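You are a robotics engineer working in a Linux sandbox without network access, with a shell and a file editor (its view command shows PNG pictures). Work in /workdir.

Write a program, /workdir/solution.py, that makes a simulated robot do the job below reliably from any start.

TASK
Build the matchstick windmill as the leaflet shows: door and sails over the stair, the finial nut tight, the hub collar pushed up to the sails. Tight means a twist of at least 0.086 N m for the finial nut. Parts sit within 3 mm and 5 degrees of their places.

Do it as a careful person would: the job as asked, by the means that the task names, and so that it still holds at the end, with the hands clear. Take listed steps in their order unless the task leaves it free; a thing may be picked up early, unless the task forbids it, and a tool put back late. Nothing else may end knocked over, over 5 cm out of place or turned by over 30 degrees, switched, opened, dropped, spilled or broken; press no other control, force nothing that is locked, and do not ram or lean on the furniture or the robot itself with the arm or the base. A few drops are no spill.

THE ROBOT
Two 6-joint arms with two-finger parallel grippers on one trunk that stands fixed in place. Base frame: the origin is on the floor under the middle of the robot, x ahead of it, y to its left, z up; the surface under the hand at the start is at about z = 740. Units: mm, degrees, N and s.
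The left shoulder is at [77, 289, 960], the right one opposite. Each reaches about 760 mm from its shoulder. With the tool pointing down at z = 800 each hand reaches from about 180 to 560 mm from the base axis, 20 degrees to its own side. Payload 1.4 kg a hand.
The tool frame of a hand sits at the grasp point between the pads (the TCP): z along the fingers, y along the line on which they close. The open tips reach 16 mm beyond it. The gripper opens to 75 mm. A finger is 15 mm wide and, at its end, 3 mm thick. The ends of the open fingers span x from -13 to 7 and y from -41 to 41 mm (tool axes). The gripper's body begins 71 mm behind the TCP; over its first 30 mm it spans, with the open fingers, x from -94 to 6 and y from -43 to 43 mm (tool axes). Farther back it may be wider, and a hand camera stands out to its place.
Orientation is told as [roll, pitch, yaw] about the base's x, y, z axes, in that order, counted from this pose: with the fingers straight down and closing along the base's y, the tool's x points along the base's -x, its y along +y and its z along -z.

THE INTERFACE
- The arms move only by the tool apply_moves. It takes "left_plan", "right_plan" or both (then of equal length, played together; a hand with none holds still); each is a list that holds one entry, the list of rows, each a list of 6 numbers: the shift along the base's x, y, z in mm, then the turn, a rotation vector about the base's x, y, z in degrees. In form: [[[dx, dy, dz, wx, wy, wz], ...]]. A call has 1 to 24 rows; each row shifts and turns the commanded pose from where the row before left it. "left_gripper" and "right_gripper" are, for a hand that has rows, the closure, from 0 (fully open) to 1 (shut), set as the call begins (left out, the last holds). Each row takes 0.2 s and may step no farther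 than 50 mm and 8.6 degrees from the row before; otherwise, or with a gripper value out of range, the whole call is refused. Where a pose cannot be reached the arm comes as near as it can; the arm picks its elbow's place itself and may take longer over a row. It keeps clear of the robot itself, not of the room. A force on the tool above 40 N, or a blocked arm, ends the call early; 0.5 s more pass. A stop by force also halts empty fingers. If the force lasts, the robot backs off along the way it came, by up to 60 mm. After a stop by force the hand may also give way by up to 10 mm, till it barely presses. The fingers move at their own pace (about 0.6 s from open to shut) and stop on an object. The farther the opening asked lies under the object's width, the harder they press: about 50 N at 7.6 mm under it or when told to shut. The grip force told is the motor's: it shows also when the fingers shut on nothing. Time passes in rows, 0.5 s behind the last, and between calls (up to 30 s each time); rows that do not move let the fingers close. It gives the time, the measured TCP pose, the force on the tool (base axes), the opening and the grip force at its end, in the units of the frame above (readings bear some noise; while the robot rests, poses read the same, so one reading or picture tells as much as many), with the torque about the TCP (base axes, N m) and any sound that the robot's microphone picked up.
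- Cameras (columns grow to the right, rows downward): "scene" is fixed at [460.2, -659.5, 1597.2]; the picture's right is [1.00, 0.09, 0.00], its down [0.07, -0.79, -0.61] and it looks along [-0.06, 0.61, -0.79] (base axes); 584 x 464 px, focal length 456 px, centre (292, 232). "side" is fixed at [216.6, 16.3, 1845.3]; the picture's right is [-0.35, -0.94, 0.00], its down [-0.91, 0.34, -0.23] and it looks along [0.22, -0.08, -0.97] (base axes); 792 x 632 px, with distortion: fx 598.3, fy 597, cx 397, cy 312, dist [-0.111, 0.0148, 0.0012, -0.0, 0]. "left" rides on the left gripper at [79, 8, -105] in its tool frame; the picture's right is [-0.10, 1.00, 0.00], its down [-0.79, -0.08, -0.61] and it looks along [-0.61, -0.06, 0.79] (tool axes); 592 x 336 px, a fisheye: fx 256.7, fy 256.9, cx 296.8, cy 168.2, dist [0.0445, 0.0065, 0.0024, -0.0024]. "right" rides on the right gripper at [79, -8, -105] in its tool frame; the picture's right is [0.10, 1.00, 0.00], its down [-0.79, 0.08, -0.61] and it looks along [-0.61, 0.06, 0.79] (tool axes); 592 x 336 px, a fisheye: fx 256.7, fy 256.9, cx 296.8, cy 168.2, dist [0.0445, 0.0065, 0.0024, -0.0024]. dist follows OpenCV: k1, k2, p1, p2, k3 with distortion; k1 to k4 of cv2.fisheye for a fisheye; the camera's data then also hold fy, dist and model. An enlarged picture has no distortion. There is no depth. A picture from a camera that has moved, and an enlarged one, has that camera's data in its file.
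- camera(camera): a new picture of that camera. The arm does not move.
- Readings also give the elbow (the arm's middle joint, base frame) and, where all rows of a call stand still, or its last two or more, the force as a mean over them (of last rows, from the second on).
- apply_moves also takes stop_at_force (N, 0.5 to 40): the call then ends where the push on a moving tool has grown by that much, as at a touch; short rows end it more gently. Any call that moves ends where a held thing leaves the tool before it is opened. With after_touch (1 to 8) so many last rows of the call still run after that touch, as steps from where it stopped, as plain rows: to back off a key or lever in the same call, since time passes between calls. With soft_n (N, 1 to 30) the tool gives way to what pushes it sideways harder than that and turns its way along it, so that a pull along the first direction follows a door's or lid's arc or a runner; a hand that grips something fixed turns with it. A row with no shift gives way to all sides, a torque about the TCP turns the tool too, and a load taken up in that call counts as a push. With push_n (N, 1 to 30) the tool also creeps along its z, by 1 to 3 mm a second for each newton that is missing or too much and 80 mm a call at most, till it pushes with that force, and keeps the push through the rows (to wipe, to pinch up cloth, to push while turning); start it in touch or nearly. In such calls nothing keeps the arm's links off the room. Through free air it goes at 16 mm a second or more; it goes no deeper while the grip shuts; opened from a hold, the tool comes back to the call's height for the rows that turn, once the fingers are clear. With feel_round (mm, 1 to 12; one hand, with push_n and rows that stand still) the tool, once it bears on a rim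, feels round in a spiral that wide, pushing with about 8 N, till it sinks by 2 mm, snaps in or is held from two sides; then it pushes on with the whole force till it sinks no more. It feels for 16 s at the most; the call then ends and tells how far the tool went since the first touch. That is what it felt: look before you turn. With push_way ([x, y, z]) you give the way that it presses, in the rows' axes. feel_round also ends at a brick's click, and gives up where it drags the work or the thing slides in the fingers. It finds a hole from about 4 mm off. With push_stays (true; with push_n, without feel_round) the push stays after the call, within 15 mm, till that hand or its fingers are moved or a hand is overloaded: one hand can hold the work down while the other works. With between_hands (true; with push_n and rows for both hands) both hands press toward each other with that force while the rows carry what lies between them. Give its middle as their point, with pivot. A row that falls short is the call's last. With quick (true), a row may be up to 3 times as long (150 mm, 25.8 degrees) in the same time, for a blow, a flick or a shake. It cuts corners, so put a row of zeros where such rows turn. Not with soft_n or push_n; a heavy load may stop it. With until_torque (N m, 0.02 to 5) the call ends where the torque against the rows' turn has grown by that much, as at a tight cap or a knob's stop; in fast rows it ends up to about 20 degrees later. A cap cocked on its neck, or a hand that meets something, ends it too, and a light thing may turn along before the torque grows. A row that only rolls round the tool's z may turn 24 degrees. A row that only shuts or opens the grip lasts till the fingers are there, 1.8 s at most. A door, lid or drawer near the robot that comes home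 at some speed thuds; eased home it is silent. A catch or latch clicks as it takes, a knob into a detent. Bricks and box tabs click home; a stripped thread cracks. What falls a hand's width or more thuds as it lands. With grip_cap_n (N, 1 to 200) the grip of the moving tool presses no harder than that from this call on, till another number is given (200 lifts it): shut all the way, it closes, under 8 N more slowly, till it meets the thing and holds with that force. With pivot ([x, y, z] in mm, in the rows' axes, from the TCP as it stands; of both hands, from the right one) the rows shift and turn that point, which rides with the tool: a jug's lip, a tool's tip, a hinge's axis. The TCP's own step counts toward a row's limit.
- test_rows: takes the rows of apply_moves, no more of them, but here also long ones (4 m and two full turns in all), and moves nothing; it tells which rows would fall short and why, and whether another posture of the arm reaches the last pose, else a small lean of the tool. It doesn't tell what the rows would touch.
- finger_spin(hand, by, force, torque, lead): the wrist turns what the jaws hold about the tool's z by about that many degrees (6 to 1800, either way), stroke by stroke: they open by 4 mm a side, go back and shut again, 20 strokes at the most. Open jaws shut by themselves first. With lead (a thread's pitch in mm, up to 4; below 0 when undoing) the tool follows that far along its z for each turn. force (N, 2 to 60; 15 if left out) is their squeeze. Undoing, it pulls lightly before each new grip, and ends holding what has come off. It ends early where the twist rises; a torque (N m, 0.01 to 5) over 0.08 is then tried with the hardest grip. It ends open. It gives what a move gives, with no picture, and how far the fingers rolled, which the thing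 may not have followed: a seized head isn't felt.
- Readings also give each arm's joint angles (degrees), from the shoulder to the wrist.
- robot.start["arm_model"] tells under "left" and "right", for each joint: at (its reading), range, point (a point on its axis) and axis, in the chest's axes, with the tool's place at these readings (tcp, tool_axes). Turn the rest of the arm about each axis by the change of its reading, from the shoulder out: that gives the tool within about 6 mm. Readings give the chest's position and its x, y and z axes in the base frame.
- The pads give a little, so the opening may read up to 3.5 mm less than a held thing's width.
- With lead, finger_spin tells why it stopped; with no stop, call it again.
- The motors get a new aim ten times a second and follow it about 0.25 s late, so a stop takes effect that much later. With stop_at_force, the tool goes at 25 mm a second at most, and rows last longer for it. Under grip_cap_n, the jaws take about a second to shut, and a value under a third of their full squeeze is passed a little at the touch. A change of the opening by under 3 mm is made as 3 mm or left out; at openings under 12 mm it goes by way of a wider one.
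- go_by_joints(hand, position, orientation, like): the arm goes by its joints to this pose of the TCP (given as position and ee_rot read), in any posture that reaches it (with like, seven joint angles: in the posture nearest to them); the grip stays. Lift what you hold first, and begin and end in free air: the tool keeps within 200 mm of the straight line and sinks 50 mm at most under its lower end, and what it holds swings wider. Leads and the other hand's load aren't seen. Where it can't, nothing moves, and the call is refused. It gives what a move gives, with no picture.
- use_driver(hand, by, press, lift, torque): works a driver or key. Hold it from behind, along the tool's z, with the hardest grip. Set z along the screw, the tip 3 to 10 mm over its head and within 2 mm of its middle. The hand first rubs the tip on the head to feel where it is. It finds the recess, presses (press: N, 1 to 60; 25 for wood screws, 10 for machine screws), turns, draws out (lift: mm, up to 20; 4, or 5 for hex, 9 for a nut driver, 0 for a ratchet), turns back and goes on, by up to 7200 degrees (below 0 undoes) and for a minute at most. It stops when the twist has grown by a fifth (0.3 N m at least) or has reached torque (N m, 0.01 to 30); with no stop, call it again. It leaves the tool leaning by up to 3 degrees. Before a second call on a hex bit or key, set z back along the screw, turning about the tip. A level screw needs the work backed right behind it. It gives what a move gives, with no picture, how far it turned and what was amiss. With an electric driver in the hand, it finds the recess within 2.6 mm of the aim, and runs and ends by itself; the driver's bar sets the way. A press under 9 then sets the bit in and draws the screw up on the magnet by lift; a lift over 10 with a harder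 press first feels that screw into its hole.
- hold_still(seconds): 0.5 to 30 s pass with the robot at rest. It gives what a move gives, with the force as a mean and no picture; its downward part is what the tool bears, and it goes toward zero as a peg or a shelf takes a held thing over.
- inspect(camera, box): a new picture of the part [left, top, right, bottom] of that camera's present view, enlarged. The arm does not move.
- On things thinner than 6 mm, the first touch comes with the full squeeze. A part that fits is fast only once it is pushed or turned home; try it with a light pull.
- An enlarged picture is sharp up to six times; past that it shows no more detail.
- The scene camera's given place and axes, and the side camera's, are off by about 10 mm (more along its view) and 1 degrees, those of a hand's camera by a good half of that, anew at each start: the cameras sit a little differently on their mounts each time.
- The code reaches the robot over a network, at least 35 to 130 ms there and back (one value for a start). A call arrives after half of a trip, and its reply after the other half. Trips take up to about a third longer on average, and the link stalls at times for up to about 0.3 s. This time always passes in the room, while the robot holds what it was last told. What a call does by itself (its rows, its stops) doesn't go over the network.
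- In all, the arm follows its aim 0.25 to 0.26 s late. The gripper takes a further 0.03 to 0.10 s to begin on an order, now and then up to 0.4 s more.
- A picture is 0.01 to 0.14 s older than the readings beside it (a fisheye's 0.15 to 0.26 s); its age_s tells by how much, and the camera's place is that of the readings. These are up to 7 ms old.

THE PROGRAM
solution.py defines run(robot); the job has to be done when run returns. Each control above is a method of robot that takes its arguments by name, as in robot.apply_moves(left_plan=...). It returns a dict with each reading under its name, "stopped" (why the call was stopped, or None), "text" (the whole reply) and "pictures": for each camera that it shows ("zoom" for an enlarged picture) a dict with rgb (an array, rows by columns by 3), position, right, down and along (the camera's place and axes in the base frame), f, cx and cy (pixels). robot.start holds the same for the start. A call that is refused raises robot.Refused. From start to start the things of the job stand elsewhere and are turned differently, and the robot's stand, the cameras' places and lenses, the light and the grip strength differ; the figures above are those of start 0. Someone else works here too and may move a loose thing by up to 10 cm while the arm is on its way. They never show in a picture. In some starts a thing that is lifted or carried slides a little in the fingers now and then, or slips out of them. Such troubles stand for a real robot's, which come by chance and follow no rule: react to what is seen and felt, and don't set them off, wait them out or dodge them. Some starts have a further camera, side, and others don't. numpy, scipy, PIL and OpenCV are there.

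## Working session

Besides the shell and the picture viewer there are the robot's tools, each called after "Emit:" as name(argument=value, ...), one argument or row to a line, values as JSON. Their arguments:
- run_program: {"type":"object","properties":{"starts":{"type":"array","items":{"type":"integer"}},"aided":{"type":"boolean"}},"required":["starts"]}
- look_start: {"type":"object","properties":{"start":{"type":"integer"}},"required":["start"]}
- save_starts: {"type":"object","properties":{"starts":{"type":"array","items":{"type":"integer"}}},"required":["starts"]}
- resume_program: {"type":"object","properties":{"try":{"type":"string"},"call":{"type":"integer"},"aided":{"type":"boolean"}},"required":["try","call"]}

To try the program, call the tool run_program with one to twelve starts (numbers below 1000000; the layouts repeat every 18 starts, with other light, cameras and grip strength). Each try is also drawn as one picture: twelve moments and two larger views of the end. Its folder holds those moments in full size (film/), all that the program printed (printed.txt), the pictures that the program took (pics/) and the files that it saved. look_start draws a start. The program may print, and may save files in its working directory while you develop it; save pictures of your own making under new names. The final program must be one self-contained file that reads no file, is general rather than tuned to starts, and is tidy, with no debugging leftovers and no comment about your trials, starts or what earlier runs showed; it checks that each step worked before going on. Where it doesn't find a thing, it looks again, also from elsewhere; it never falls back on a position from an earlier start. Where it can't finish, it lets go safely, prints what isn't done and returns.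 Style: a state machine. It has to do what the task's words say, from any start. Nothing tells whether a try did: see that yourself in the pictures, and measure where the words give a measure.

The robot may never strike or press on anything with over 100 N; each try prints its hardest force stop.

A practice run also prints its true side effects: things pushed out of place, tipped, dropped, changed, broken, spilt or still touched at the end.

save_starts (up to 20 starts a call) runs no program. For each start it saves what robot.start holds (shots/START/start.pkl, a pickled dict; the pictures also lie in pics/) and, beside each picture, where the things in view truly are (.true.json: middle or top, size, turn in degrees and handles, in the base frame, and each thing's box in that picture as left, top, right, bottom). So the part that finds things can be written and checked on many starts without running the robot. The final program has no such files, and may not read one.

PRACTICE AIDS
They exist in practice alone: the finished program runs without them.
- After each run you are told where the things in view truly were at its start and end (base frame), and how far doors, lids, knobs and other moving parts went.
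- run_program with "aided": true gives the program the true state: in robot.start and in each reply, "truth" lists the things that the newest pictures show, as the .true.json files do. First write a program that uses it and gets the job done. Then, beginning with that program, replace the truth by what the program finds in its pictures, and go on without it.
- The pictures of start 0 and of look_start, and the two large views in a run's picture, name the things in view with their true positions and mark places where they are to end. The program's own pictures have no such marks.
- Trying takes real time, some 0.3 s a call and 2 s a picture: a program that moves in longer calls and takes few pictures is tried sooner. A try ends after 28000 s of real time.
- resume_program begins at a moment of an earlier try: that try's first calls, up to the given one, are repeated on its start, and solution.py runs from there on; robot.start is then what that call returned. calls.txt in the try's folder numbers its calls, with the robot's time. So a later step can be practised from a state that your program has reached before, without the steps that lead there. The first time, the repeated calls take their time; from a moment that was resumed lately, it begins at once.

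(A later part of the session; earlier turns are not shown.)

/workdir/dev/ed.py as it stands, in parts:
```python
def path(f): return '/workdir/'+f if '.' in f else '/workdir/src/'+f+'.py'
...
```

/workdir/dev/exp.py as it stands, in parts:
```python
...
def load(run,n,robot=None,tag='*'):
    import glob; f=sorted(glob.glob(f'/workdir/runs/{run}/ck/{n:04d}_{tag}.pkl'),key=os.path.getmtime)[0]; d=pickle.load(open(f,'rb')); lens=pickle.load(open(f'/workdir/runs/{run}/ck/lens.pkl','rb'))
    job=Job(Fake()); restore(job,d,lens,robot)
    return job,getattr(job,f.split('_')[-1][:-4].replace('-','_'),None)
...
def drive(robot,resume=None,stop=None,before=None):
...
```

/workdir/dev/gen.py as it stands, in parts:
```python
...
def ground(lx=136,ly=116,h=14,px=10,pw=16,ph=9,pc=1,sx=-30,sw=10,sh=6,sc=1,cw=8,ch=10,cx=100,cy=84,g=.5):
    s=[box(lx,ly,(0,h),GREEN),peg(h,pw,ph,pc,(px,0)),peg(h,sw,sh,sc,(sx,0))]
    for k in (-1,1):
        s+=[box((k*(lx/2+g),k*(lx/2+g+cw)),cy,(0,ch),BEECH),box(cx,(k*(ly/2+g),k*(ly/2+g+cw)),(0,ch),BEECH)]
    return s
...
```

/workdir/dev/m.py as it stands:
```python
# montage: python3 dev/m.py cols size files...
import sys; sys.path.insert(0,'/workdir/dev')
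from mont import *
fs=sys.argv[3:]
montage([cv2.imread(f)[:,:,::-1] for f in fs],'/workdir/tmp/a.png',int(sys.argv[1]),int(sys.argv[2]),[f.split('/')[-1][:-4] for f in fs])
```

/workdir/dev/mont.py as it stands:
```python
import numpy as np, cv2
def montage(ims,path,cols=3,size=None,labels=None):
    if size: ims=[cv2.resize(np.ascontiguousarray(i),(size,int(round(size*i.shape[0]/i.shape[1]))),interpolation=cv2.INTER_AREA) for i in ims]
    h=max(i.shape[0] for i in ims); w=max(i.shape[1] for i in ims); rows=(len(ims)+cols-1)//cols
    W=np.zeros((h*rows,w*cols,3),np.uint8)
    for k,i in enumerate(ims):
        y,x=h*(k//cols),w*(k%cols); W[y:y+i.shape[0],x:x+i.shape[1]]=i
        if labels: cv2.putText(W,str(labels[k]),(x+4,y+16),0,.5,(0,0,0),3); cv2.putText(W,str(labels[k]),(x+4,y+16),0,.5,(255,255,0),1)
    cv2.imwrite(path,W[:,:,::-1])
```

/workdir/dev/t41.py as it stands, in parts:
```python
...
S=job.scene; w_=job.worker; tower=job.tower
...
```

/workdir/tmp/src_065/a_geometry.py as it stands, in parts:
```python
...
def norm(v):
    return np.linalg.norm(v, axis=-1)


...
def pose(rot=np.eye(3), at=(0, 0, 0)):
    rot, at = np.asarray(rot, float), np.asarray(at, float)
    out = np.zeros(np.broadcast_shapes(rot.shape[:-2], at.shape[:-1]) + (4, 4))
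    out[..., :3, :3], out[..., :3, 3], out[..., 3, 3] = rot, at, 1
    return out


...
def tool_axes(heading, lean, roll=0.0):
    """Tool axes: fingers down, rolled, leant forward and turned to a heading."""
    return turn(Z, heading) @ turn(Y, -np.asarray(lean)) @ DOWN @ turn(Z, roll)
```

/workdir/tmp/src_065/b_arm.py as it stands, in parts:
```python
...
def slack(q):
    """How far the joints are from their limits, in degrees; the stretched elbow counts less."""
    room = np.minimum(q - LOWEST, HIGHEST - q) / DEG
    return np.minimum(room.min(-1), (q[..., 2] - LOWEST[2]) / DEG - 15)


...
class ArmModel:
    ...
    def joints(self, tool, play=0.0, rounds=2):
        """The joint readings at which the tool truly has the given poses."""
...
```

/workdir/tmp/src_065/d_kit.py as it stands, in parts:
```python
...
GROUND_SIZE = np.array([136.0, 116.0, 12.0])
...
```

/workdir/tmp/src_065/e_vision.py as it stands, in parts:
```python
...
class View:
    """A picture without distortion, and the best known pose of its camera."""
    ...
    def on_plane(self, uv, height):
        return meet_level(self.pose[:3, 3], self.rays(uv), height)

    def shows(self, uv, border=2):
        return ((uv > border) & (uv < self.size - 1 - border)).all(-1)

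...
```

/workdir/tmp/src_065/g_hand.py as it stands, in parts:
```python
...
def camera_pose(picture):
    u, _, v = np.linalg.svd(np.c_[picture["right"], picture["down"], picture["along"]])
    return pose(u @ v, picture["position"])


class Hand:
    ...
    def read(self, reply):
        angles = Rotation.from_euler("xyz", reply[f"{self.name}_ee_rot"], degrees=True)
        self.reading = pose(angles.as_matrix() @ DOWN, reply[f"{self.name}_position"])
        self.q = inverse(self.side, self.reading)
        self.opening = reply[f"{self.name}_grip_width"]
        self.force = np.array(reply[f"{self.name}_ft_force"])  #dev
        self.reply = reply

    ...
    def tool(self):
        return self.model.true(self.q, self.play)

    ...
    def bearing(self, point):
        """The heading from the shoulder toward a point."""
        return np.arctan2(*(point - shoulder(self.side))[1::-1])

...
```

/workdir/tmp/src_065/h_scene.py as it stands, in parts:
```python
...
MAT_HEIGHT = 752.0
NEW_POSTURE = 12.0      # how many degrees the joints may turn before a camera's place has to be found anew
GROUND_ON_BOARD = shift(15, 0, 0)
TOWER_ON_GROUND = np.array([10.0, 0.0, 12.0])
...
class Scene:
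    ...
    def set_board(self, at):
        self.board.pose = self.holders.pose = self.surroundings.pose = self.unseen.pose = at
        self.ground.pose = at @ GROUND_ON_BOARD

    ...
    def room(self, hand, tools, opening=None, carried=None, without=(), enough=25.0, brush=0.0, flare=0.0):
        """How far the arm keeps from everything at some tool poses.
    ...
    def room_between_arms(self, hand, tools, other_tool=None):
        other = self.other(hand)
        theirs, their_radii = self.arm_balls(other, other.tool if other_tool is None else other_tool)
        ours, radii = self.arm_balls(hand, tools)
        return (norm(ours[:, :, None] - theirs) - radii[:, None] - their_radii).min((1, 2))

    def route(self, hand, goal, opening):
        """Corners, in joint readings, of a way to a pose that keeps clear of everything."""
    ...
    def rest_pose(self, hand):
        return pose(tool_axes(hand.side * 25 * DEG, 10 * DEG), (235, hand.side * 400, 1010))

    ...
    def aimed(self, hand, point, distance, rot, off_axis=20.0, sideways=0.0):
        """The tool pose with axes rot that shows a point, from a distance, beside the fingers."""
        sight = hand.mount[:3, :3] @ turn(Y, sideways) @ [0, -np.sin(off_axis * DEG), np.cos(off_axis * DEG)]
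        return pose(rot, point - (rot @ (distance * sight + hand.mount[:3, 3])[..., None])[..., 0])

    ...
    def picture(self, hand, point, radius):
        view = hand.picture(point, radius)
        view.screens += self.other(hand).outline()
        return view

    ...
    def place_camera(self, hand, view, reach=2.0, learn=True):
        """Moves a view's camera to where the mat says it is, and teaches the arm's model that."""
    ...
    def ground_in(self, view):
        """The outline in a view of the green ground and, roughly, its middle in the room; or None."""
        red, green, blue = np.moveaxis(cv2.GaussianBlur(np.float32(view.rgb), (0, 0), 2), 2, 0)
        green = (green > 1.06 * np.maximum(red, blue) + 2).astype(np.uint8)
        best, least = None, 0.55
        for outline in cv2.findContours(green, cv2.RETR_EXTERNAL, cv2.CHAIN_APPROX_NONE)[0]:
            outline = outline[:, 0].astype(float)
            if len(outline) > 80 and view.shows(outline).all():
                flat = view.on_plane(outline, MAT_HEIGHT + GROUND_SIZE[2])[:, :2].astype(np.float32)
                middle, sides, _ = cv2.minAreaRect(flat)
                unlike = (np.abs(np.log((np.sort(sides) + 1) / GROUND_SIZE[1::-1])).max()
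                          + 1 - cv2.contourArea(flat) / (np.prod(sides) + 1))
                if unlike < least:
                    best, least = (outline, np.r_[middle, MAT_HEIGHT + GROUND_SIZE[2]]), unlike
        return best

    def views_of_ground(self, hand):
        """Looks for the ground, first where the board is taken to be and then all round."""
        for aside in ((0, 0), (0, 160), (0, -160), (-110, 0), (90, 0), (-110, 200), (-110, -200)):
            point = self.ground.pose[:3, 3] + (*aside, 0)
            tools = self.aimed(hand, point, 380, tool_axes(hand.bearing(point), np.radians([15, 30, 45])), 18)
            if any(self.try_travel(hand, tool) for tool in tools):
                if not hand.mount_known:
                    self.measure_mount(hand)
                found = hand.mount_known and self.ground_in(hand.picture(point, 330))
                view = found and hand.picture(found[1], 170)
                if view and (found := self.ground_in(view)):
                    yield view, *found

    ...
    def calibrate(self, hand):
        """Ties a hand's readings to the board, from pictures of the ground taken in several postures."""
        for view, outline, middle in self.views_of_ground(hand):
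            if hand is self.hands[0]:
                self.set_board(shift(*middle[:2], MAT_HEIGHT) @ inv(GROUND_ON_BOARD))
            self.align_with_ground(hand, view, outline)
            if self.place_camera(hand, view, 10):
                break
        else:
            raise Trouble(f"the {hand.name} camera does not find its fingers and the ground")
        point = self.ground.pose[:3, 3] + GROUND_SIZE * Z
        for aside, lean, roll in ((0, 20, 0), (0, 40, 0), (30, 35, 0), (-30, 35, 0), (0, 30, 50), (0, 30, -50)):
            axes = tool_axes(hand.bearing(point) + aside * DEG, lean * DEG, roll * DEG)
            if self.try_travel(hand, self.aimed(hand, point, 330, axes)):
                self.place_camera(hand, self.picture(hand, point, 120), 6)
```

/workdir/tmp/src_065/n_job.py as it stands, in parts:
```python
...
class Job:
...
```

```bash
cd /workdir && sed -n 1,95p src/n_job.py; sed -n 130,260p src/n_job.py; sed -n 435,480p src/h_scene.py
```

```text
from m_screw import *

# ----------------------------------------------------------------------------
# The job, as a state machine: each state does one step and gives the next state
# ----------------------------------------------------------------------------

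SETBACKS_ALLOWED = 12   # for each part
CARRIES_ALLOWED = 16    # for each part


class Job:
    def __init__(self, robot):
        self.scene = Scene(robot)
        self.parts = self.scene.parts = make_parts(self.scene.ground)
        self.finder = Finder(self.scene)
        self.worker = Screwer(self.scene, self.finder)
        named = {part.name: part for part in self.parts}
        self.roof, self.nut, self.collar = named["roof"], named["finial nut"], named["hub collar"]
        self.tower = self.parts[self.parts.index(named["door tier"]):self.parts.index(self.roof)]
        self.part, self.move = None, None
        self.done, self.twists = set(), 0
        self.setbacks, self.carries = collections.Counter(), collections.Counter()

    def run(self, state=None):
        state = state or self.choose
        while state:
            note('state', self, state)  #dev
            try:
                state = state()
            except (Trouble, self.scene.robot.Refused, ValueError, IndexError) as trouble:
                print(f"setback: {trouble}")
                note('trouble', trouble)  #dev
                self.setbacks[self.part] += 1
                if state == self.give_up:
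                    break
                state = self.recover if self.setbacks[self.part] <= SETBACKS_ALLOWED else self.give_up
        self.report()

    def choose(self):
        """Picks the first step that is not done."""
        if any(hand.load for hand in self.scene.hands):
            return self.plan
        if "calibrate" not in self.done:
            return self.calibrate
        if "survey" not in self.done:
            return self.survey
        for self.part in self.parts:
            if not self.part.built:
                return self.locate
            if self.part is self.nut and "tighten" not in self.done:
                return self.tighten
            if self.part is self.nut and "straighten" not in self.done:
                return self.review
        return self.finish if "inspect" in self.done else self.inspect

    def calibrate(self):
        for hand in self.scene.hands:
            if len(hand.model.sightings) < 3:
                self.scene.calibrate(hand)
            self.scene.park(hand)
        self.done.add("calibrate")
        return self.choose

    def survey(self):
        for swing in (0, 40 * DEG):
            if any(part.pose is None and part.holder is None for part in self.parts):
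                self.finder.survey(swing)
        self.scene.keep_out = [self.scene.surroundings]
        self.done.add("survey")
        return self.choose

    def locate(self):
        """Finds the next part: on its seat, if it may have got there, or else on the table."""
        part = self.part
        if part.handled and (part.pose is None or part.is_at_seat(part.pose)):
            self.worker.face_seat(part)
            if self.worker.check_seat(part, self.scene.hands[0]) is None:
                part.forget()
            elif part.is_seated():
                return self.accept
            elif part.is_caught():
                return self.nudge if part.level else self.press_home
        if part.pose is None:
            self.finder.search(part)
        self.finder.examine(part)
        return self.make_room

    def make_room(self):
        """Turns to a neighbour first, if that is in the way."""
        self.part = Planner(self.scene, self.part).hindrance() or self.part
        self.finder.examine(self.part)
        return self.plan

    def plan(self):
        """Plans the next carry: toward the seat, or aside for a part whose turn has not come."""
    def join(self):
        hand, worker, misses = self.move.hand, self.worker, []
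        push = worker.slide_on if self.part.level else worker.press_down
        push = worker.start_thread if self.part is self.nut else push
        if not any(worker.enter(hand, misses) and push(hand) for _ in range(8)):
            raise Trouble(f"the {self.part.name} does not go on")
        return self.let_go

    def let_go(self):
        part, hand = self.part, self.move.hand
        self.worker.let_go(hand, self.move.leave_opening)
        self.worker.check_seat(part, hand)
        if part.level and part.is_caught() and not part.is_seated():
            return self.nudge
        return self.accept

    def accept(self):
        if not self.part.is_seated():
            raise Trouble(f"the {self.part.name} is not seen on its seat")
        self.part.built, self.scene.poor_eyes = True, []
        return self.choose

    def press_home(self):
        """Grips an upright part again that has stayed short of its seat, and presses it down."""
        part = self.part
        self.move = Planner(self.scene, part).in_place([part.goal() @ inv(part.pose)])
        self.worker.come_to_seat(part, self.move)
        self.worker.grip(part, self.move, part.pose @ self.move.grasp.tool)
        self.worker.press_down(self.move.hand)
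        return self.let_go

    def nudge(self):
        """Pushes a level part home that is already on its guide."""
        part = self.part
        motions = [part.goal(share * part.miss(part.pose)[0] - PUSH_GAP) @ inv(part.pose) for share in (0.5, 0)]
        self.move = Planner(self.scene, part, grasps=part.pushes()).in_place(motions)
        self.worker.come_to_seat(part, self.move)
        self.worker.nudge(part, self.move)
        return self.accept

    def tighten(self):
        self.worker.screw_down(self.nut)
        self.done.add("tighten")
        return self.choose

    def review(self):
        """Looks the mill over; notes the parts that have come off it, and whether the tower is twisted."""
        self.worker.face_mill()
        missing = self.worker.survey_mill(self.scene.hands)
        for part in reversed(missing):
            if not any(other.built and other.parent is part for other in self.parts):
                part.forget()
        if not self.nut.built:
            self.done -= {"tighten", "straighten"}
        if "tighten" in self.done and not missing and self.twists < 5 and self.worker.next_twist(self.tower, 1.5):
            return self.straighten
        self.done |= {"straighten"} if "tighten" in self.done else set()
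        return self.choose

    def straighten(self):
        self.twists += 1
        self.worker.straighten(self.tower, self.roof)
        return self.review

    def inspect(self):
        """Looks the finished mill over, and checks once more that the collar is up to the sails."""
        if self.review() == self.straighten:
            return self.straighten
        if all(part.built for part in self.parts):
            collar = self.collar
            self.worker.face_seat(collar)
            collar.built = self.worker.check_seat(collar, self.scene.hands[0]) is not None and collar.is_seated()
            if not collar.built:
                raise Trouble("the hub collar is not seen up against the sails")
            self.done.add("inspect")
        return self.choose

    def recover(self):
        """Gets the hands clear after a setback and looks the mill over; if setbacks keep coming, begins afresh."""
        scene, part, afresh = self.scene, self.part, self.setbacks[self.part] % 3 == 0
        scene.poor_eyes += [(hand.tool @ hand.mount)[:3, 3] for hand in scene.hands]
        if move := self.move:
            at = move.target if move.hand.load or move.source is None else move.source
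            move.part.shunned.append((move.hand, move.grasp, at @ move.grasp.tool))
            if move.hand.holds() and part.level and not part.is_caught() and not afresh:
                self.worker.feel_guide(move.hand)
                if part.is_on_guide():
                    return self.look_again
            self.move = None
        for hand in sorted(scene.hands, key=lambda hand: hand.load is not None):
            with contextlib.suppress(Trouble):
                self.worker.get_clear(hand)
        holder = next((hand for hand in scene.hands if hand.load), None)
        if holder:
            with contextlib.suppress(NoWay):
                scene.park(scene.other(holder))
            if not afresh:
                return self.choose
            self.worker.set_down(Planner(scene, holder.load.part).to_mat())
        elif afresh and part and not part.built:
            part.forget()
        return self.review if self.parts[0].built else self.choose

    def look_again(self):
        """Makes sure that a held part has come off its guide before it is taken away, or it would pull that out."""
        hand = self.move.hand
        hand.reset()
        if not self.part.sticks():
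            self.worker.hover(hand)
        self.worker.watch_joint(hand)
        if self.part.sticks():
            return self.join
        self.worker.get_clear(hand)
        return self.plan

    def give_up(self):
        for hand in self.scene.hands:
            with contextlib.suppress(Trouble):
                self.worker.get_clear(hand)
            if hand.load:
                self.worker.put_away(hand)
        return self.finish

    def finish(self):
        for hand in self.scene.hands:
            self.scene.park(hand)

    def report(self):
        undone = [f"the {part.name} is not on" for part in self.parts if not part.built]
        undone += ["the finial nut is not tight"] * ("tighten" not in self.done)
        print("not done: " + "; ".join(undone) if undone else "the windmill is built")
            raise Trouble(f"the {hand.name} camera does not find its fingers and the ground")
        point = self.ground.pose[:3, 3] + GROUND_SIZE * Z
        for aside, lean, roll in ((0, 20, 0), (0, 40, 0), (30, 35, 0), (-30, 35, 0), (0, 30, 50), (0, 30, -50)):
            axes = tool_axes(hand.bearing(point) + aside * DEG, lean * DEG, roll * DEG)
            if self.try_travel(hand, self.aimed(hand, point, 330, axes)):
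                self.place_camera(hand, self.picture(hand, point, 120), 6)
```

Emit:
save_starts(
  starts=[146],
)

```text
shots/146: start.pkl, pics/000_scene.true.json, pics/000_right.true.json, pics/000_left.true.json, pics/000_side.true.json
```

```bash
cd /workdir/dev && export OMP_NUM_THREADS=1 OPENBLAS_NUM_THREADS=1 && sed -n 330,385p ../src/h_scene.py && cat > t146.py <<'E'
from exp import *
import glob
for f in sorted(glob.glob('/workdir/shots/*/start.pkl'),key=lambda f:int(f.split('/')[3])):
    s=pickle.load(open(f,'rb')); n=int(f.split('/')[3])
    print(n,n%18,np.round(s['left_position']),np.round(s['right_position']),np.round(s['left_ee_rot']),np.round(s['right_ee_rot']))
E
python3 t146.py | cut -c1-130; grep -n "def reset" -B2 -A22 ../src/g_hand.py
```

```text
        tool, others = hand.tool, self.bodies([self.board, self.ground])
        self.balance(hand, view, others + [self.ground])
        lever, expected = view.pose[:3, 3] - tool[:3, 3], view.pose
        doubt, fits = carried(hand.model.uncertainty(hand.q, hand.play), lever), []
        for widening, distance in ((2 if learn else 8, reach), (40, max(reach, 8))):
            if not fits or fits[0][0].share < 0.72 and fits[0][0].expected > 100 and len(hand.model.sightings) > 2:
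                view.pose = expected
                fits.append((fit_camera(view, widening * doubt, self.board, [self.ground], others, distance), widening))
        fit, widening = max(fits, key=lambda option: option[0].count - option[1] / 4)
        view.pose = fit.pose
        slip = Grid(view, self.board, others + [self.ground] + view.screens).slip(view)
        if slip.any():
            note('slip', slip)  #dev
            view.pose = shift(slip) @ view.pose
            fit = fit_camera(view, spread(1.5, 0.3), self.board, [self.ground], others, 1.5)
        view.fit = fit  #dev
        if fit.share < 0.65 or fit.count < 100:
            view.pose = expected
            return False
        view.pose, view.doubt = fit.pose, widening * doubt
        if learn:
            hand.model.learn(hand.q, hand.play, view.tool, carried(fit.doubt, -lever))
        view.doubt = np.linalg.inv(np.linalg.inv(fit.doubt) / 4 + np.linalg.inv(view.doubt))
        view.screens[0].pose = view.tool
        return True

    def balance(self, hand, view, others):
        """Sets the camera's colour gains so that the mat has its known colour."""
        uv = np.stack(np.meshgrid(*(np.linspace(20, n - 20, 16) for n in view.size)), -1).reshape(-1, 2)
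        uv = uv[view.cast(uv, [self.board] + others + view.screens)[1] == MAT]
        if len(uv) > 40:
            rgb = sample(cv2.blur(np.float32(view.rgb), (7, 7)), uv)
            seen = np.median(rgb / (rgb.mean(1, keepdims=True) + 1), 0)
            hand.balanced += 1
            hand.gain = hand.gain * np.clip(MAT_COLOUR / seen * seen.mean(), 0.87, 1.15) ** max(1 / hand.balanced, 0.3)
            view.develop(hand.gain)

    def measure_mount(self, hand):
        """Finds how the camera sits on the hand from a picture of the open fingers, if that shows them well."""
        view = hand.picture(apply(hand.tool, (0, 0, 0)), 80)
        view.pose, view.screens = view.mount, [Body(Shape([box((-94, 8), 130, (-100, -42), BLACK)], 200), np.eye(4))]
        shape = Shape(finger_solids(hand.opening)[:4], 1.5)
        steps, fits = np.array(list(itertools.product(range(-2, 3), repeat=3))), []
        for step in steps[np.argsort(norm(steps))] * [9, 9, 15]:
            fits.append(fit_shape(shape, shift(view.mount[:3, :3] @ step), spread(8, 0.5), [view], [], 9))
            if fits[-1].share > 0.75:
                break
        fit = max(fits, key=lambda fit: fit.share)
        note('mount', fit.share, fit.count, len(fits))  #dev
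        if fit.share > 0.65:
            hand.mount_error, hand.mount_known = inv(fit.pose) @ hand.mount_error, True
        return fit  #dev

    def ground_in(self, view):
        """The outline in a view of the green ground and, roughly, its middle in the room; or None."""
        red, green, blue = np.moveaxis(cv2.GaussianBlur(np.float32(view.rgb), (0, 0), 2), 2, 0)
0 0 [315. 113. 968.] [ 255. -475.  964.] [ 0.  0. -0.] [-0.  0. -1.]
1 1 [301. 138. 968.] [ 305. -129. 1011.] [-1.  0. -1.] [1. 0. 1.]
2 2 [312. 120. 968.] [ 275. -190. 1023.] [ 0. -0. -0.] [0. 0. 0.]
3 3 [344. 275. 968.] [ 297. -408.  963.] [-1.  0. -0.] [-0.  1. -1.]
4 4 [312. 112. 968.] [ 300. -146.  995.] [-0.  0. -1.] [1. 0. 0.]
5 5 [266. 463. 965.] [ 303. -136.  968.] [0. 0. 1.] [1. 0. 1.]
6 6 [ 306.  252. 1022.] [265. -68. 967.] [ 0. -0. -0.] [-1. -0.  1.]
7 7 [ 254.  303. 1015.] [269.  -1. 969.] [ 1. -0. -1.] [0. 0. 1.]
8 8 [315. 113. 968.] [ 304. -133.  997.] [ 0. -0. -1.] [1. 0. 1.]
9 9 [344. 241. 991.] [ 284. -424.  965.] [-1.  0. -0.] [ 0.  1. -1.]
10 10 [ 281.  180. 1006.] [ 284. -437.  965.] [-0.  0. -0.] [-0.  1. -1.]
11 11 [340. 372. 968.] [ 312. -360.  964.] [ 1.  0. -1.] [ 0.  1. -1.]
12 12 [ 320.  233. 1000.] [ 299. -396.  964.] [ 0. -0. -0.] [ 0.  1. -1.]
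13 13 [ 294.  160. 1022.] [264. -73. 967.] [ 0. -0. -0.] [-0. -0.  1.]
14 14 [ 318.  237. 1012.] [263. -71. 967.] [ 0. -0. -0.] [-0. -0.  1.]
15 15 [ 289.  272. 1023.] [ 296. -408.  963.] [ 0. -0. -0.] [-0.  1. -1.]
16 16 [266. 461. 964.] [ 311. -114.  968.] [0. 0. 1.] [1. 0. 1.]
17 17 [317.  95. 967.] [ 312. -241. 1011.] [-0.  0. -1.] [0. 0. 0.]
146 2 [319. 102. 968.] [ 298. -150.  967.] [ 0. -0. -0.] [0. 0. 0.]
129-                raise NoWay(f"the {self.name} arm fell short")
130-
131:    def reset(self):
132-        """Sets the commanded pose outright, after a call that has left it somewhere near the hand."""
133-        self.command, before = self.q.copy(), self.q
134-        angles = Rotation.from_matrix(self.reading[:3, :3] @ DOWN).as_euler("xyz", degrees=True)
135-        try:
136-            self.read(self.robot.go_by_joints(hand=self.name, like=self.reply[f"{self.name}_joint angles"],
137-                                              position=self.reading[:3, 3].tolist(), orientation=angles.tolist()))
138-            self.in_step = True
139-        except self.robot.Refused:
140-            self.in_step = False
141-        self.track_backlash(before, [self.command])
142-
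143-    def track_backlash(self, before, commands):
144-        motor = [before]
145-        for command in commands:
146-            motor.append(np.clip(motor[-1], command - self.trail[1], command - self.trail[0]))
147-        steps = np.diff(motor, axis=0)
148-        made, wanted = self.q - before, motor[-1] - before
149-        one_way = np.abs(steps).sum(0) < np.abs(wanted) + 0.1 * DEG
150-        for step in np.where(one_way, made / len(steps), steps):
151-            self.play = np.clip(self.play + step / ArmModel.BACKLASH, -1, 1)
152-
153-    def follow(self, path, **options):
```

```bash
cd /workdir/dev && export OMP_NUM_THREADS=1 OPENBLAS_NUM_THREADS=1 && sed -n 1,128p ../src/g_hand.py && cat > t146.py <<'E'
from exp import *
import glob
class F:
    Refused=KeyError
    def __init__(s,n): s.start=pickle.load(open(f'/workdir/shots/{n}/start.pkl','rb'))
for n in [146]+list(range(18)):
    job=Job(F(n)); S=job.scene; L,R=S.hands
    rooms=[]
    for aside in ((0, 0), (0, 160), (0, -160), (-110, 0), (90, 0), (-110, 200), (-110, -200)):
        point=S.ground.pose[:3,3]+(*aside,0)
        tools=S.aimed(L,point,380,tool_axes(L.bearing(point),np.radians([15,30,45])),18)
        ok=slack(L.model.joints(tools))>3
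        rooms.append((ok&(S.room(L,tools)>10)&(S.room_between_arms(L,tools)>10),ok&(S.room(L,tools)>10)&(S.room_between_arms(L,tools,S.rest_pose(R))>10)))
    rooms=np.array(rooms)
    way=[]
    for h in S.hands:
        try: way.append(len(S.route(h,S.rest_pose(h),None)))
        except NoWay: way.append(None)
    print(n,'free viewpoints now',rooms[:,0].sum(1),'with right parked',rooms[:,1].sum(1),'between',S.room_between_arms(L,L.tool[None]).round(),'corners to rest',way)
E
python3 t146.py
```

```text
from f_space import *

# ----------------------------------------------------------------------------
# A hand: its moves against the joints' friction, its grip and its camera
# ----------------------------------------------------------------------------

FULL_OPENING = 75.0
PAD = np.array([0.0, 0.0, 10.0])
# For each joint: its dead band by friction, the run-up that it needs, and how its stops scatter.
FRICTION = np.radians([0.35, 1.15, 0.7, 0.65, 0.65, 0.6])
RUN_UP = np.radians([0.6, 1.0, 1.0, 1.2, 0.9, 1.0])
SCATTER = np.radians([0.12, 0.35, 0.35, 0.17, 0.1, 0.2])
# How far it trails its command when it creeps down or up, and what share of a row's step comes on top.
TRAIL = np.radians([[-0.37, -0.62, -0.88, -0.68, -0.62, -0.48], [0.33, 0.72, 0.68, 0.48, 0.55, 0.48]])
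DRAG = np.array([0.05, 0.45, 0.1, 0.4, 0.35, 0.35])


class Trouble(Exception):
    """A step did not work."""


class NoWay(Trouble):
    """An arm cannot get to a pose."""


class Stopped(Trouble):
    """A move ended early."""


class Load:
    """A part in a hand: the grasp that was meant, and the part's pose in the tool's frame."""

    def __init__(self, part, grasp, at):
        self.part, self.grasp, self.pose = part, grasp, at

    def centred(self):
        """The pose with the gripped faces flat on the pads and midway between them."""
        tools = self.pose @ np.array([grasp.tool for grasp in self.part.grasps])
        tool = tools[np.argmax(tools[:, 1, 1] - norm(tools[:, :3, 3]) / 2000)]
        flat = about(PAD, aligning(tool[:3, 1], Y))
        return shift(-(flat @ tool)[1, 3] * Y) @ flat @ self.pose

    def slip(self): return gap(self.centred() @ inv(self.pose) @ shift(PAD), shift(PAD))  #dev


@functools.lru_cache(200)
def gripper_shape(side, opening):
    """Each side has a shape of its own, by which its gripper is told from the other."""
    return Shape(finger_solids(opening) + [PALM], 3, traced=4)


def camera_pose(picture):
    u, _, v = np.linalg.svd(np.c_[picture["right"], picture["down"], picture["along"]])
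    return pose(u @ v, picture["position"])


class Hand:
    """One arm with its gripper and camera. Poses are true ones unless they are called read."""

    def __init__(self, robot, name):
        self.robot, self.name, self.side = robot, name, SIDES[name]
        self.model, self.play = ArmModel(self.side), np.zeros(6)
        self.read(robot.start)
        self.command, self.in_step = self.q.copy(), True
        self.trail = TRAIL.copy()
        self.lens = robot.start["pictures"][name]
        self.read_mount = inv(self.reading) @ camera_pose(self.lens)
        self.mount_error, self.mount_known = np.eye(4), False
        rgb = self.lens["rgb"].reshape(-1, 3) + 1.0
        rgb = rgb[rgb.max(1) > np.percentile(rgb.max(1), 35)]
        self.gain, self.balanced = 1 / np.median(rgb / rgb.mean(1, keepdims=True), 0), 0
        self.load = None

    def read(self, reply):
        angles = Rotation.from_euler("xyz", reply[f"{self.name}_ee_rot"], degrees=True)
        self.reading = pose(angles.as_matrix() @ DOWN, reply[f"{self.name}_position"])
        self.q = inverse(self.side, self.reading)
        self.opening = reply[f"{self.name}_grip_width"]
        self.force = np.array(reply[f"{self.name}_ft_force"])  #dev
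        self.reply = reply

    @property
    def tool(self):
        return self.model.true(self.q, self.play)

    @property
    def mount(self):
        return self.mount_error @ self.read_mount

    def holds(self):
        """Whether the load is still between the fingers."""
        return self.load is not None and self.opening > max(self.load.grasp.width - 6, 0.8)

    def bearing(self, point):
        """The heading from the shoulder toward a point."""
        return np.arctan2(*(point - shoulder(self.side))[1::-1])

    def gripper(self):
        return Body(gripper_shape(self.side, round(self.opening * 4) / 4), self.tool)

    def arm(self, q=None):
        """The beam and the arm's links, from the shoulder out."""
        stand, frames = self.model.ends(self.model.x)[0], links(self.side, self.q if q is None else q)
        return [Body(BEAM, stand @ shift(BEAM_MIDDLE))] + [Body(s, stand @ frames[k]) for k, s in LINK_SHAPES.items()]

    def outline(self):
        return [self.gripper()] + self.arm()[1:]

    # Moves

    def run(self, commands, **options):
        """Plays a list of joint commands, split where one is too long for a row."""
        steps = []
        for before, command in itertools.pairwise([self.command, *commands]):
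            steps.extend(joint_line(self.side, before, command, 48))
        for first in range(0, len(steps), 24):
            chunk, before = np.array(steps[first:first + 24]), self.q
            tools = forward(self.side, np.vstack([self.command, chunk]))
            rows = gaps(tools[:-1], tools[1:]) / np.r_[1, 1, 1, DEG, DEG, DEG]
            self.read(self.robot.apply_moves(**{f"{self.name}_plan": [rows.tolist()]}, **options))
            self.command = chunk[-1]
            self.track_backlash(before, chunk)
            if self.reply["stopped"]:
                self.command = self.q.copy()
                raise Stopped(f"the {self.name} arm was stopped: {self.reply['stopped']}")
            held_off = body_room(self.side, chunk).min() < 20 and np.abs(self.command - self.q)[3:].max() > 3.5 * DEG
            if held_off or "out of reach" in self.reply["text"]:
                self.reset()
146 free viewpoints now [2 2 2 1 2 1 1] with right parked [2 2 2 1 2 1 2] between [102.] corners to rest [1, 1]
0 free viewpoints now [2 2 2 1 2 1 2] with right parked [2 2 2 1 2 1 2] between [391.] corners to rest [1, 1]
1 free viewpoints now [2 2 1 1 2 1 1] with right parked [2 2 2 1 2 1 2] between [125.] corners to rest [1, 1]
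2 free viewpoints now [2 2 2 1 2 1 2] with right parked [2 2 2 1 2 1 2] between [174.] corners to rest [1, 1]
3 free viewpoints now [2 2 2 1 2 1 2] with right parked [2 2 2 1 2 1 2] between [520.] corners to rest [1, 1]
4 free viewpoints now [2 2 2 1 2 1 1] with right parked [2 2 2 1 2 1 2] between [113.] corners to rest [1, 1]
5 free viewpoints now [2 2 1 1 2 1 1] with right parked [2 2 2 1 2 1 2] between [395.] corners to rest [1, 1]
6 free viewpoints now [2 2 0 1 2 1 0] with right parked [2 2 2 1 2 1 2] between [176.] corners to rest [1, 1]
7 free viewpoints now [2 2 0 1 2 1 0] with right parked [2 2 2 1 2 1 2] between [156.] corners to rest [1, 1]
8 free viewpoints now [2 2 1 1 2 1 1] with right parked [2 2 2 1 2 1 2] between [97.] corners to rest [1, 1]
9 free viewpoints now [2 2 2 1 2 1 2] with right parked [2 2 2 1 2 1 2] between [512.] corners to rest [1, 1]
10 free viewpoints now [2 2 2 1 2 1 2] with right parked [2 2 2 1 2 1 2] between [431.] corners to rest [1, 1]
11 free viewpoints now [2 2 2 1 2 1 2] with right parked [2 2 2 1 2 1 2] between [528.] corners to rest [1, 1]
12 free viewpoints now [2 2 2 1 2 1 2] with right parked [2 2 2 1 2 1 2] between [489.] corners to rest [1, 1]
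13 free viewpoints now [2 2 0 1 2 1 0] with right parked [2 2 2 1 2 1 2] between [86.] corners to rest [1, 1]
14 free viewpoints now [2 2 0 1 2 1 0] with right parked [2 2 2 1 2 1 2] between [165.] corners to rest [1, 1]
15 free viewpoints now [2 2 2 1 2 1 2] with right parked [2 2 2 1 2 1 2] between [515.] corners to rest [1, 1]
16 free viewpoints now [2 2 1 1 2 1 1] with right parked [2 2 2 1 2 1 2] between [376.] corners to rest [1, 1]
17 free viewpoints now [2 2 2 1 2 1 2] with right parked [2 2 2 1 2 1 2] between [202.] corners to rest [1, 1]
```

```bash
cd /workdir && python3 dev/m.py 3 500 runs/066_start146/pics/003_zoom.png runs/066_start146/pics/004_zoom.png runs/066_start146/pics/005_zoom.png; cat runs/066_start146/pics/005_zoom.json | head -40 | tr -d '\n '; echo; ls runs/066_start146; sed -n 153,300p src/g_hand.py
```

```text
{"position":[277.8,206.0,1062.8],"right":[0.5275,0.8491,0.0265],"down":[0.5014,-0.3363,0.7973],"along":[0.6858,-0.4073,-0.6031],"f":1306.0,"cx":64.2,"cy":-162.7,"age_s":0.213}
calls.txt
film
film.png
pics
printed.txt
solution.py
    def follow(self, path, **options):
        """Goes through joint readings, leading each joint by as much as it trails."""
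        way, run, commands = np.zeros(6), np.zeros(6), []
        for step, q in zip(np.diff([self.q, *path], axis=0), path):
            way, run = np.clip(way + step / (0.25 * FRICTION), -1, 1), np.where(run * step < 0, 0, run) + step
            drag = DRAG * np.clip(step, -DEG, DEG)
            commands.append(q + self.trail.mean(0) + way * np.diff(self.trail, axis=0)[0] / 2 + drag)
        self.run(commands, **options)
        for joint in np.flatnonzero((np.abs(run) > 2 * FRICTION) & (np.abs(step) < DEG)):
            k, trailed = int(run[joint] > 0), (self.command - self.q - drag)[joint]
            self.trail[k, joint] += 0.08 * np.clip(trailed - self.trail[k, joint], -0.4 * DEG, 0.4 * DEG)

    def joints_along(self, tools):
        """Joint readings for a row of poses that begins where the hand is."""
        path, play = self.model.joints(tools, self.play), [self.play]
        for step in np.diff(np.vstack([self.q, path]), axis=0):
            play.append(np.clip(play[-1] + step / ArmModel.BACKLASH, -1, 1))
        return self.model.joints(tools, np.array(play[1:]))

    def glide(self, tool, step=6.0):
        """Goes straight to a pose, by step mm a row and more slowly at the end."""
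        way = gap(self.tool, tool)
        near = moved(self.tool, way * max(1 - step / 3 / (norm(way[:3]) + 1e-6), 0))
        self.follow(self.joints_along(np.vstack([straight(self.tool, near, step), straight(near, tool, 1.1)])))

    def peck(self, point, spot, way, beyond):
        """Carries a point of the tool through a spot and some way beyond, by turning one joint alone."""
        driver, rate, rest = self.line_up(point, spot, way)
        command, length = rest.copy(), (spot - apply(self.tool, point)) @ way + beyond
        command[driver] = self.q[driver] + rate * length + np.sign(rate) * FRICTION[driver] * 1.3
        self.run([*np.linspace(rest, command, 5), command])

    def line_up(self, point, spot, way, tolerance=0.45):
        """Sets two joints so that a turn of a third carries a point of the tool through a spot.

        A joint cannot make a small step, for it sticks and then slips; so it takes a run-up, from
        the side away from the work, until it happens to stop in the right place. Gives the third
        joint and its turn for a millimetre along way.
        """
        slopes = jacobian(self.side, self.q, apply(self.tool, point))[:3].T
        driver = int(np.argmax(np.abs(unit(slopes) @ way) - 0.1 * (norm(slopes) < 300) - (norm(slopes) < 120)))
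        pair = list(max(itertools.combinations(np.delete(np.arange(5), driver), 2), key=lambda two: abs(
            np.linalg.det(unit(slopes[[driver, *two]]))) / (norm(slopes) * SCATTER)[list(two)].sum()))
        sides = np.where(slopes @ way > 0, 1.0, -1.0)
        rest, lead = self.q.copy(), FRICTION * 1.25
        for attempt in range(14):
            turns = np.zeros(6)
            for _ in range(2):
                reached = apply(self.model.true(self.q + turns, self.play), point)
                turns[[driver] + pair] += np.linalg.solve(slopes[[driver] + pair].T, spot - reached)
            across = (slopes - np.outer(slopes @ way / (slopes[driver] @ way), slopes[driver])) * turns[:, None]
            if norm(across.sum(0)) < tolerance * (1 + attempt / 14):
                break
            moving = [j for j in pair if norm(across[j]) > 0.6 * tolerance] or pair
            play = np.where(np.isin(np.arange(6), moving), sides, self.play)
            wanted = self.q + turns + ArmModel.BACKLASH * (play - self.play)
            back, fore = rest.copy(), rest.copy()
            back[moving] = (wanted - sides * (RUN_UP + FRICTION))[moving]
            fore[moving] = (wanted + sides * lead)[moving]
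            self.run([back, back, back, fore, fore])
            self.play[moving] = sides[moving]
            lead[moving] += 0.6 * (sides * (wanted - self.q))[moving]
            rest[moving] = (self.q + 0.3 * sides * FRICTION)[moving]
        return driver, 1 / (slopes[driver] @ way), rest

    def grip(self, opening, **options):
        closure = float(np.clip(1 - opening / FULL_OPENING, 0, 1))
        self.run([self.command], **{f"{self.name}_gripper": closure}, **options)

    def squeeze(self, force):
        self.grip(0, grip_cap_n=force)
        if self.reply[f"{self.name}_grasp_force"] < 0.6 * force:
            self.run([self.command] * 3)

    def back_off(self, distance):
        self.glide(self.tool @ shift(0, 0, -distance))

    # The camera

    def picture(self, point, radius):
        """An enlarged view of a ball in the room."""
        lens, local = self.lens, apply(inv(self.tool @ self.mount), point)
        off = np.arctan2(norm(local[:2]), local[2])
        off *= 1 + sum(k * off ** (2 * n + 2) for n, k in enumerate(lens["dist"]))
        middle = unit(local[:2]) * off * lens["f"] + [lens["cx"], lens["cy"]]
        size = np.array(lens["rgb"].shape[1::-1])
        half = np.clip(np.arctan2(radius, norm(local)) * lens["f"], 50, size[1] / 2)
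        middle = np.clip(middle, half, size - half)
        frame = np.r_[middle - half, middle + half].round().astype(int).tolist()
        picture = self.robot.inspect(camera=self.name, box=frame)["pictures"]["zoom"]
        mount = self.mount_error @ inv(self.reading) @ camera_pose(picture)
        mount[:3, 3] = self.mount[:3, 3]
        return View(picture, self.tool, mount, point, self.gain, [self.gripper(), *self.arm()[:3]])
```

View /workdir/tmp/a.png

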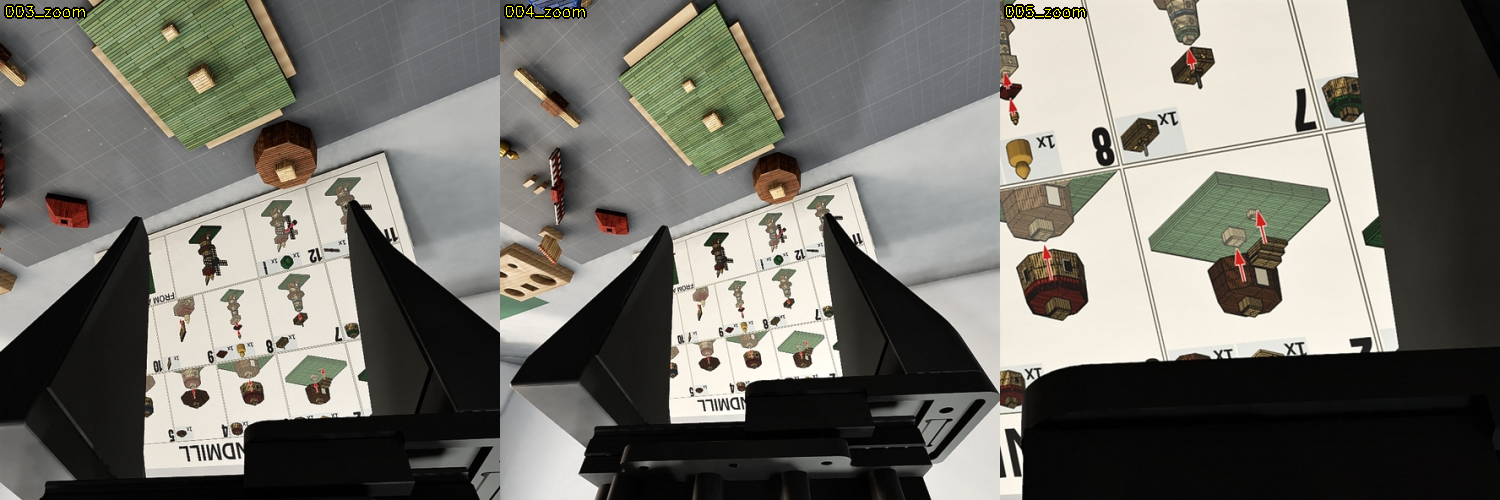

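```bash
cd /workdir/dev && export OMP_NUM_THREADS=1 OPENBLAS_NUM_THREADS=1 && grep -n "class View" -A62 ../src/*.py | cut -d- -f3- | cut -c1-130; grep -n "GROUND_SIZE =" ../src/*.py; cat > t146.py <<'E'
from exp import *
import json
class F:
    Refused=KeyError
    def __init__(s,n): s.start=pickle.load(open(f'/workdir/shots/{n}/start.pkl','rb'))
job=Job(F(146)); S=job.scene; L,R=S.hands
for k in (4,5):
    p=json.load(open(f'/workdir/runs/066_start146/pics/00{k}_zoom.json')); p['rgb']=cv2.imread(f'/workdir/runs/066_start146/pics/00{k}_zoom.png')[:,:,::-1]
    view=View(p,camera_pose(p),np.eye(4),np.array(p['position'])+300*np.array(p['along']),L.gain,[])
    red, green, blue = np.moveaxis(cv2.GaussianBlur(np.float32(view.rgb), (0, 0), 2), 2, 0)
    green = (green > 1.06 * np.maximum(red, blue) + 2).astype(np.uint8)
    for outline in cv2.findContours(green, cv2.RETR_EXTERNAL, cv2.CHAIN_APPROX_NONE)[0]:
        outline = outline[:, 0].astype(float)
        if len(outline) > 80:
            flat = view.on_plane(outline, MAT_HEIGHT + GROUND_SIZE[2])[:, :2].astype(np.float32)
            middle, sides, _ = cv2.minAreaRect(flat)
            unlike = (np.abs(np.log((np.sort(sides) + 1) / GROUND_SIZE[1::-1])).max() + 1 - cv2.contourArea(flat) / (np.prod(sides) + 1))
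            print(k,len(outline),view.shows(outline).all(),np.round(middle),np.round(sides),round(unlike,2))
E
python3 t146.py
```

```text
../src/e_vision.py:68:class View:
    """A picture without distortion, and the best known pose of its camera."""

    def __init__(self, picture, tool, mount, target, gain, screens):
        self.pose, self.mount, self.target, self.screens = tool @ mount, mount, target, screens
        self.f = picture["f"]
        self.middle = np.array([picture["cx"], picture["cy"]]) - 0.5
        self.raw, self.size = picture["rgb"], np.array(picture["rgb"].shape[1::-1])
        self.doubt, self.on = spread(0.01, 0.003), None
        self.develop(gain)

    def develop(self, gain):
        """Applies the colour gains; what is overexposed is not darkened."""
        glare = np.clip((self.raw - np.float32(235)) / 15, 0, 1)
        gain = np.maximum(np.float32(gain), glare + np.float32(gain) * (1 - glare))
        self.rgb = np.clip(self.raw * gain + 0.5, 0, 255).astype(np.uint8)
        self.closed, self.lines = {}, None

    @property
    def tool(self):
        return self.pose @ inv(self.mount)

    def local(self, points):
        return (points - self.pose[:3, 3]) @ self.pose[:3, :3]

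    def project(self, points):
        local = self.local(points)
        return local[..., :2] / np.maximum(local[..., 2:], 1e-3) * self.f + self.middle

    def rays(self, uv):
        local = np.concatenate([(uv - self.middle) / self.f, np.ones(uv.shape[:-1] + (1,))], -1)
        return unit(local @ self.pose[:3, :3].T)

    def on_plane(self, uv, height):
        return meet_level(self.pose[:3, 3], self.rays(uv), height)

    def shows(self, uv, border=2):
        return ((uv > border) & (uv < self.size - 1 - border)).all(-1)

    def plain(self, point):
        """The picture with the dark joints between the matchsticks near a point filled in."""
        width = int(np.clip(round(0.2 * self.f / max(self.local(point)[2], 50)), 0, 2)) * 2 + 1
        if width not in self.closed:
            kernel = cv2.getStructuringElement(cv2.MORPH_ELLIPSE, (width, width))
            smooth = cv2.GaussianBlur(self.rgb, (0, 0), 0.6)
            self.closed[width] = cv2.morphologyEx(smooth, cv2.MORPH_CLOSE, kernel)
        return self.closed[width]

    def ridges(self):
        """How much brighter than its surroundings each pixel of the mat is."""
        if self.lines is None:
            soft = cv2.GaussianBlur(np.float32(self.rgb), (0, 0), 1.0)
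            grey, broad = soft.mean(2), cv2.GaussianBlur(soft.mean(2), (0, 0), 2.5)
            mat = cv2.erode((costs_of(soft)[..., [MAT, TABLE]].min(2) < 2.5).astype(np.uint8), np.ones((7, 7)))
            self.lines = np.clip((grey - broad) / (broad + 10), -0.04, 0.04) * mat
        return self.lines

    def covered(self, bodies):
        """Which pixels show some bodies."""
        mask = np.zeros(self.rgb.shape[:2], np.uint8)
        for body in bodies:
            for corners, _ in body.shape.solids:
                points = apply(body.pose, corners)
../src/d_kit.py:8:GROUND_SIZE = np.array([136.0, 116.0, 12.0])
4 118 True [1107. -127.] [109. 175.] 0.65
4 137 False [ 487. -559.] [181.  70.] 1.02
4 504 False [386.  94.] [117. 140.] 0.14
5 83 True [1198.  -45.] [15. 71.] 2.25
5 585 True [1107. -126.] [116. 190.] 0.64
5 132 True [ 972. -194.] [24. 82.] 1.96
5 104 True [942.  24.] [21. 29.] 2.06
```

```bash
cd /workdir/dev && export OMP_NUM_THREADS=1 OPENBLAS_NUM_THREADS=1 && cat ed.py | head -30 && python3 - <<'E'
import re
p='/workdir/src/h_scene.py'; s=open(p).read()
def sub(a,b):
    global s
    assert s.count(a)==1,(s.count(a),a); s=s.replace(a,b)
sub('''    def ground_in(self, view):
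        """The outline in a view of the green ground and, roughly, its middle in the room; or None."""
''','''    def ground_in(self, view, whole=True):
        """The outline in a view of the green ground and, roughly, its middle in the room; or None.

        The leaflet has drawings of the ground too; being high over the mat, they seem to lie out of reach.
        """
''')
sub('''            if len(outline) > 80 and view.shows(outline).all():''','''            if len(outline) > 80 and (view.shows(outline).all() or not whole):''')
sub('''                if unlike < least:
                    best, least = (outline,''','''                if unlike < least and norm(middle) < FARTHEST_GROUND:
                    best, least = (outline,''')
sub('''self.ground_in(hand.picture(point, 330))''','''self.ground_in(hand.picture(point, 330), whole=False)''')
sub('''        for view, outline, middle in self.views_of_ground(hand):
            if hand is''','''        supposed = self.board.pose
        for view, outline, middle in self.views_of_ground(hand):
            if hand is''')
sub('''            if self.place_camera(hand, view, 10):
                break
''','''            if self.place_camera(hand, view, 10):
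                break
            self.set_board(supposed)
''')
sub('''GROUND_ON_BOARD = shift''','''FARTHEST_GROUND = 720.0
GROUND_ON_BOARD = shift''')
open(p,'w').write(s)
E
diff ../tmp/src_065/h_scene.py ../src/h_scene.py; cd ..; cat > solution.py <<'E'
import sys; sys.path.insert(0,'/workdir/dev')
from exp import *
def stop(job,n):
    if 'survey' in job.done:
        print('board',job.scene.board.pose[:2,3],'sightings',[len(h.model.sightings) for h in job.scene.hands],'unfound',[p.name for p in job.parts if p.pose is None])
        return True
def run(robot):
    drive(robot,stop=stop)
E
ls runs/066_start143/pics | tail -12; tail -12 runs/066_start143/calls.txt
```

```text
def path(f): return '/workdir/'+f if '.' in f else '/workdir/src/'+f+'.py'
def sub(f,a,b,c=1):
    f=path(f); s=open(f).read(); assert a in s,(f,a[:60]); open(f,'w').write(s.replace(a,b,c))
def between(f,a,b,new):
    f=path(f); s=open(f).read(); i=s.index(a); j=s.index(b,i+1) if b else len(s); open(f,'w').write(s[:i]+new+s[j:])
8a9
> FARTHEST_GROUND = 720.0
383,384c384,388
<     def ground_in(self, view):
<         """The outline in a view of the green ground and, roughly, its middle in the room; or None."""
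---
>     def ground_in(self, view, whole=True):
>         """The outline in a view of the green ground and, roughly, its middle in the room; or None.
> 
>         The leaflet has drawings of the ground too; being high over the mat, they seem to lie out of reach.
>         """
390c394
<             if len(outline) > 80 and view.shows(outline).all():
---
>             if len(outline) > 80 and (view.shows(outline).all() or not whole):
395c399
<                 if unlike < least:
---
>                 if unlike < least and norm(middle) < FARTHEST_GROUND:
407c411
<                 found = hand.mount_known and self.ground_in(hand.picture(point, 330))
---
>                 found = hand.mount_known and self.ground_in(hand.picture(point, 330), whole=False)
427a432
>         supposed = self.board.pose
433a439
>             self.set_board(supposed)
988_zoom.json
988_zoom.png
992_zoom.json
992_zoom.png
993_zoom.json
993_zoom.png
994_zoom.json
994_zoom.png
996_zoom.json
996_zoom.png
997_zoom.json
997_zoom.png
1043 2041.6 s apply_moves
1044 2045.3 s apply_moves
1045 2045.4 s inspect
1046 2045.8 s inspect
1047 2054.9 s apply_moves
1048 2057.1 s apply_moves
1049 2061.5 s apply_moves
1050 2061.6 s inspect
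1051 2061.9 s inspect
1052 2062.1 s inspect
1053 2066.1 s apply_moves
1054 2070.4 s apply_moves
```

```bash
cd /workdir && python3 dev/m.py 3 520 runs/066_start143/pics/1050_zoom.png runs/066_start143/pics/1051_zoom.png runs/066_start143/pics/1052_zoom.png runs/066_start143/pics/1053_zoom.png 2>&1 | tail -2; ls runs/066_start143/pics | grep png | sort -n | tail -8
```

```text
             ~~~~~~~~~~~~~^^^^^^^^^^
TypeError: 'NoneType' object is not subscriptable
1103_zoom.png
1104_zoom.png
1105_zoom.png
1110_zoom.png
1111_zoom.png
1115_zoom.png
1116_zoom.png
1117_zoom.png
```

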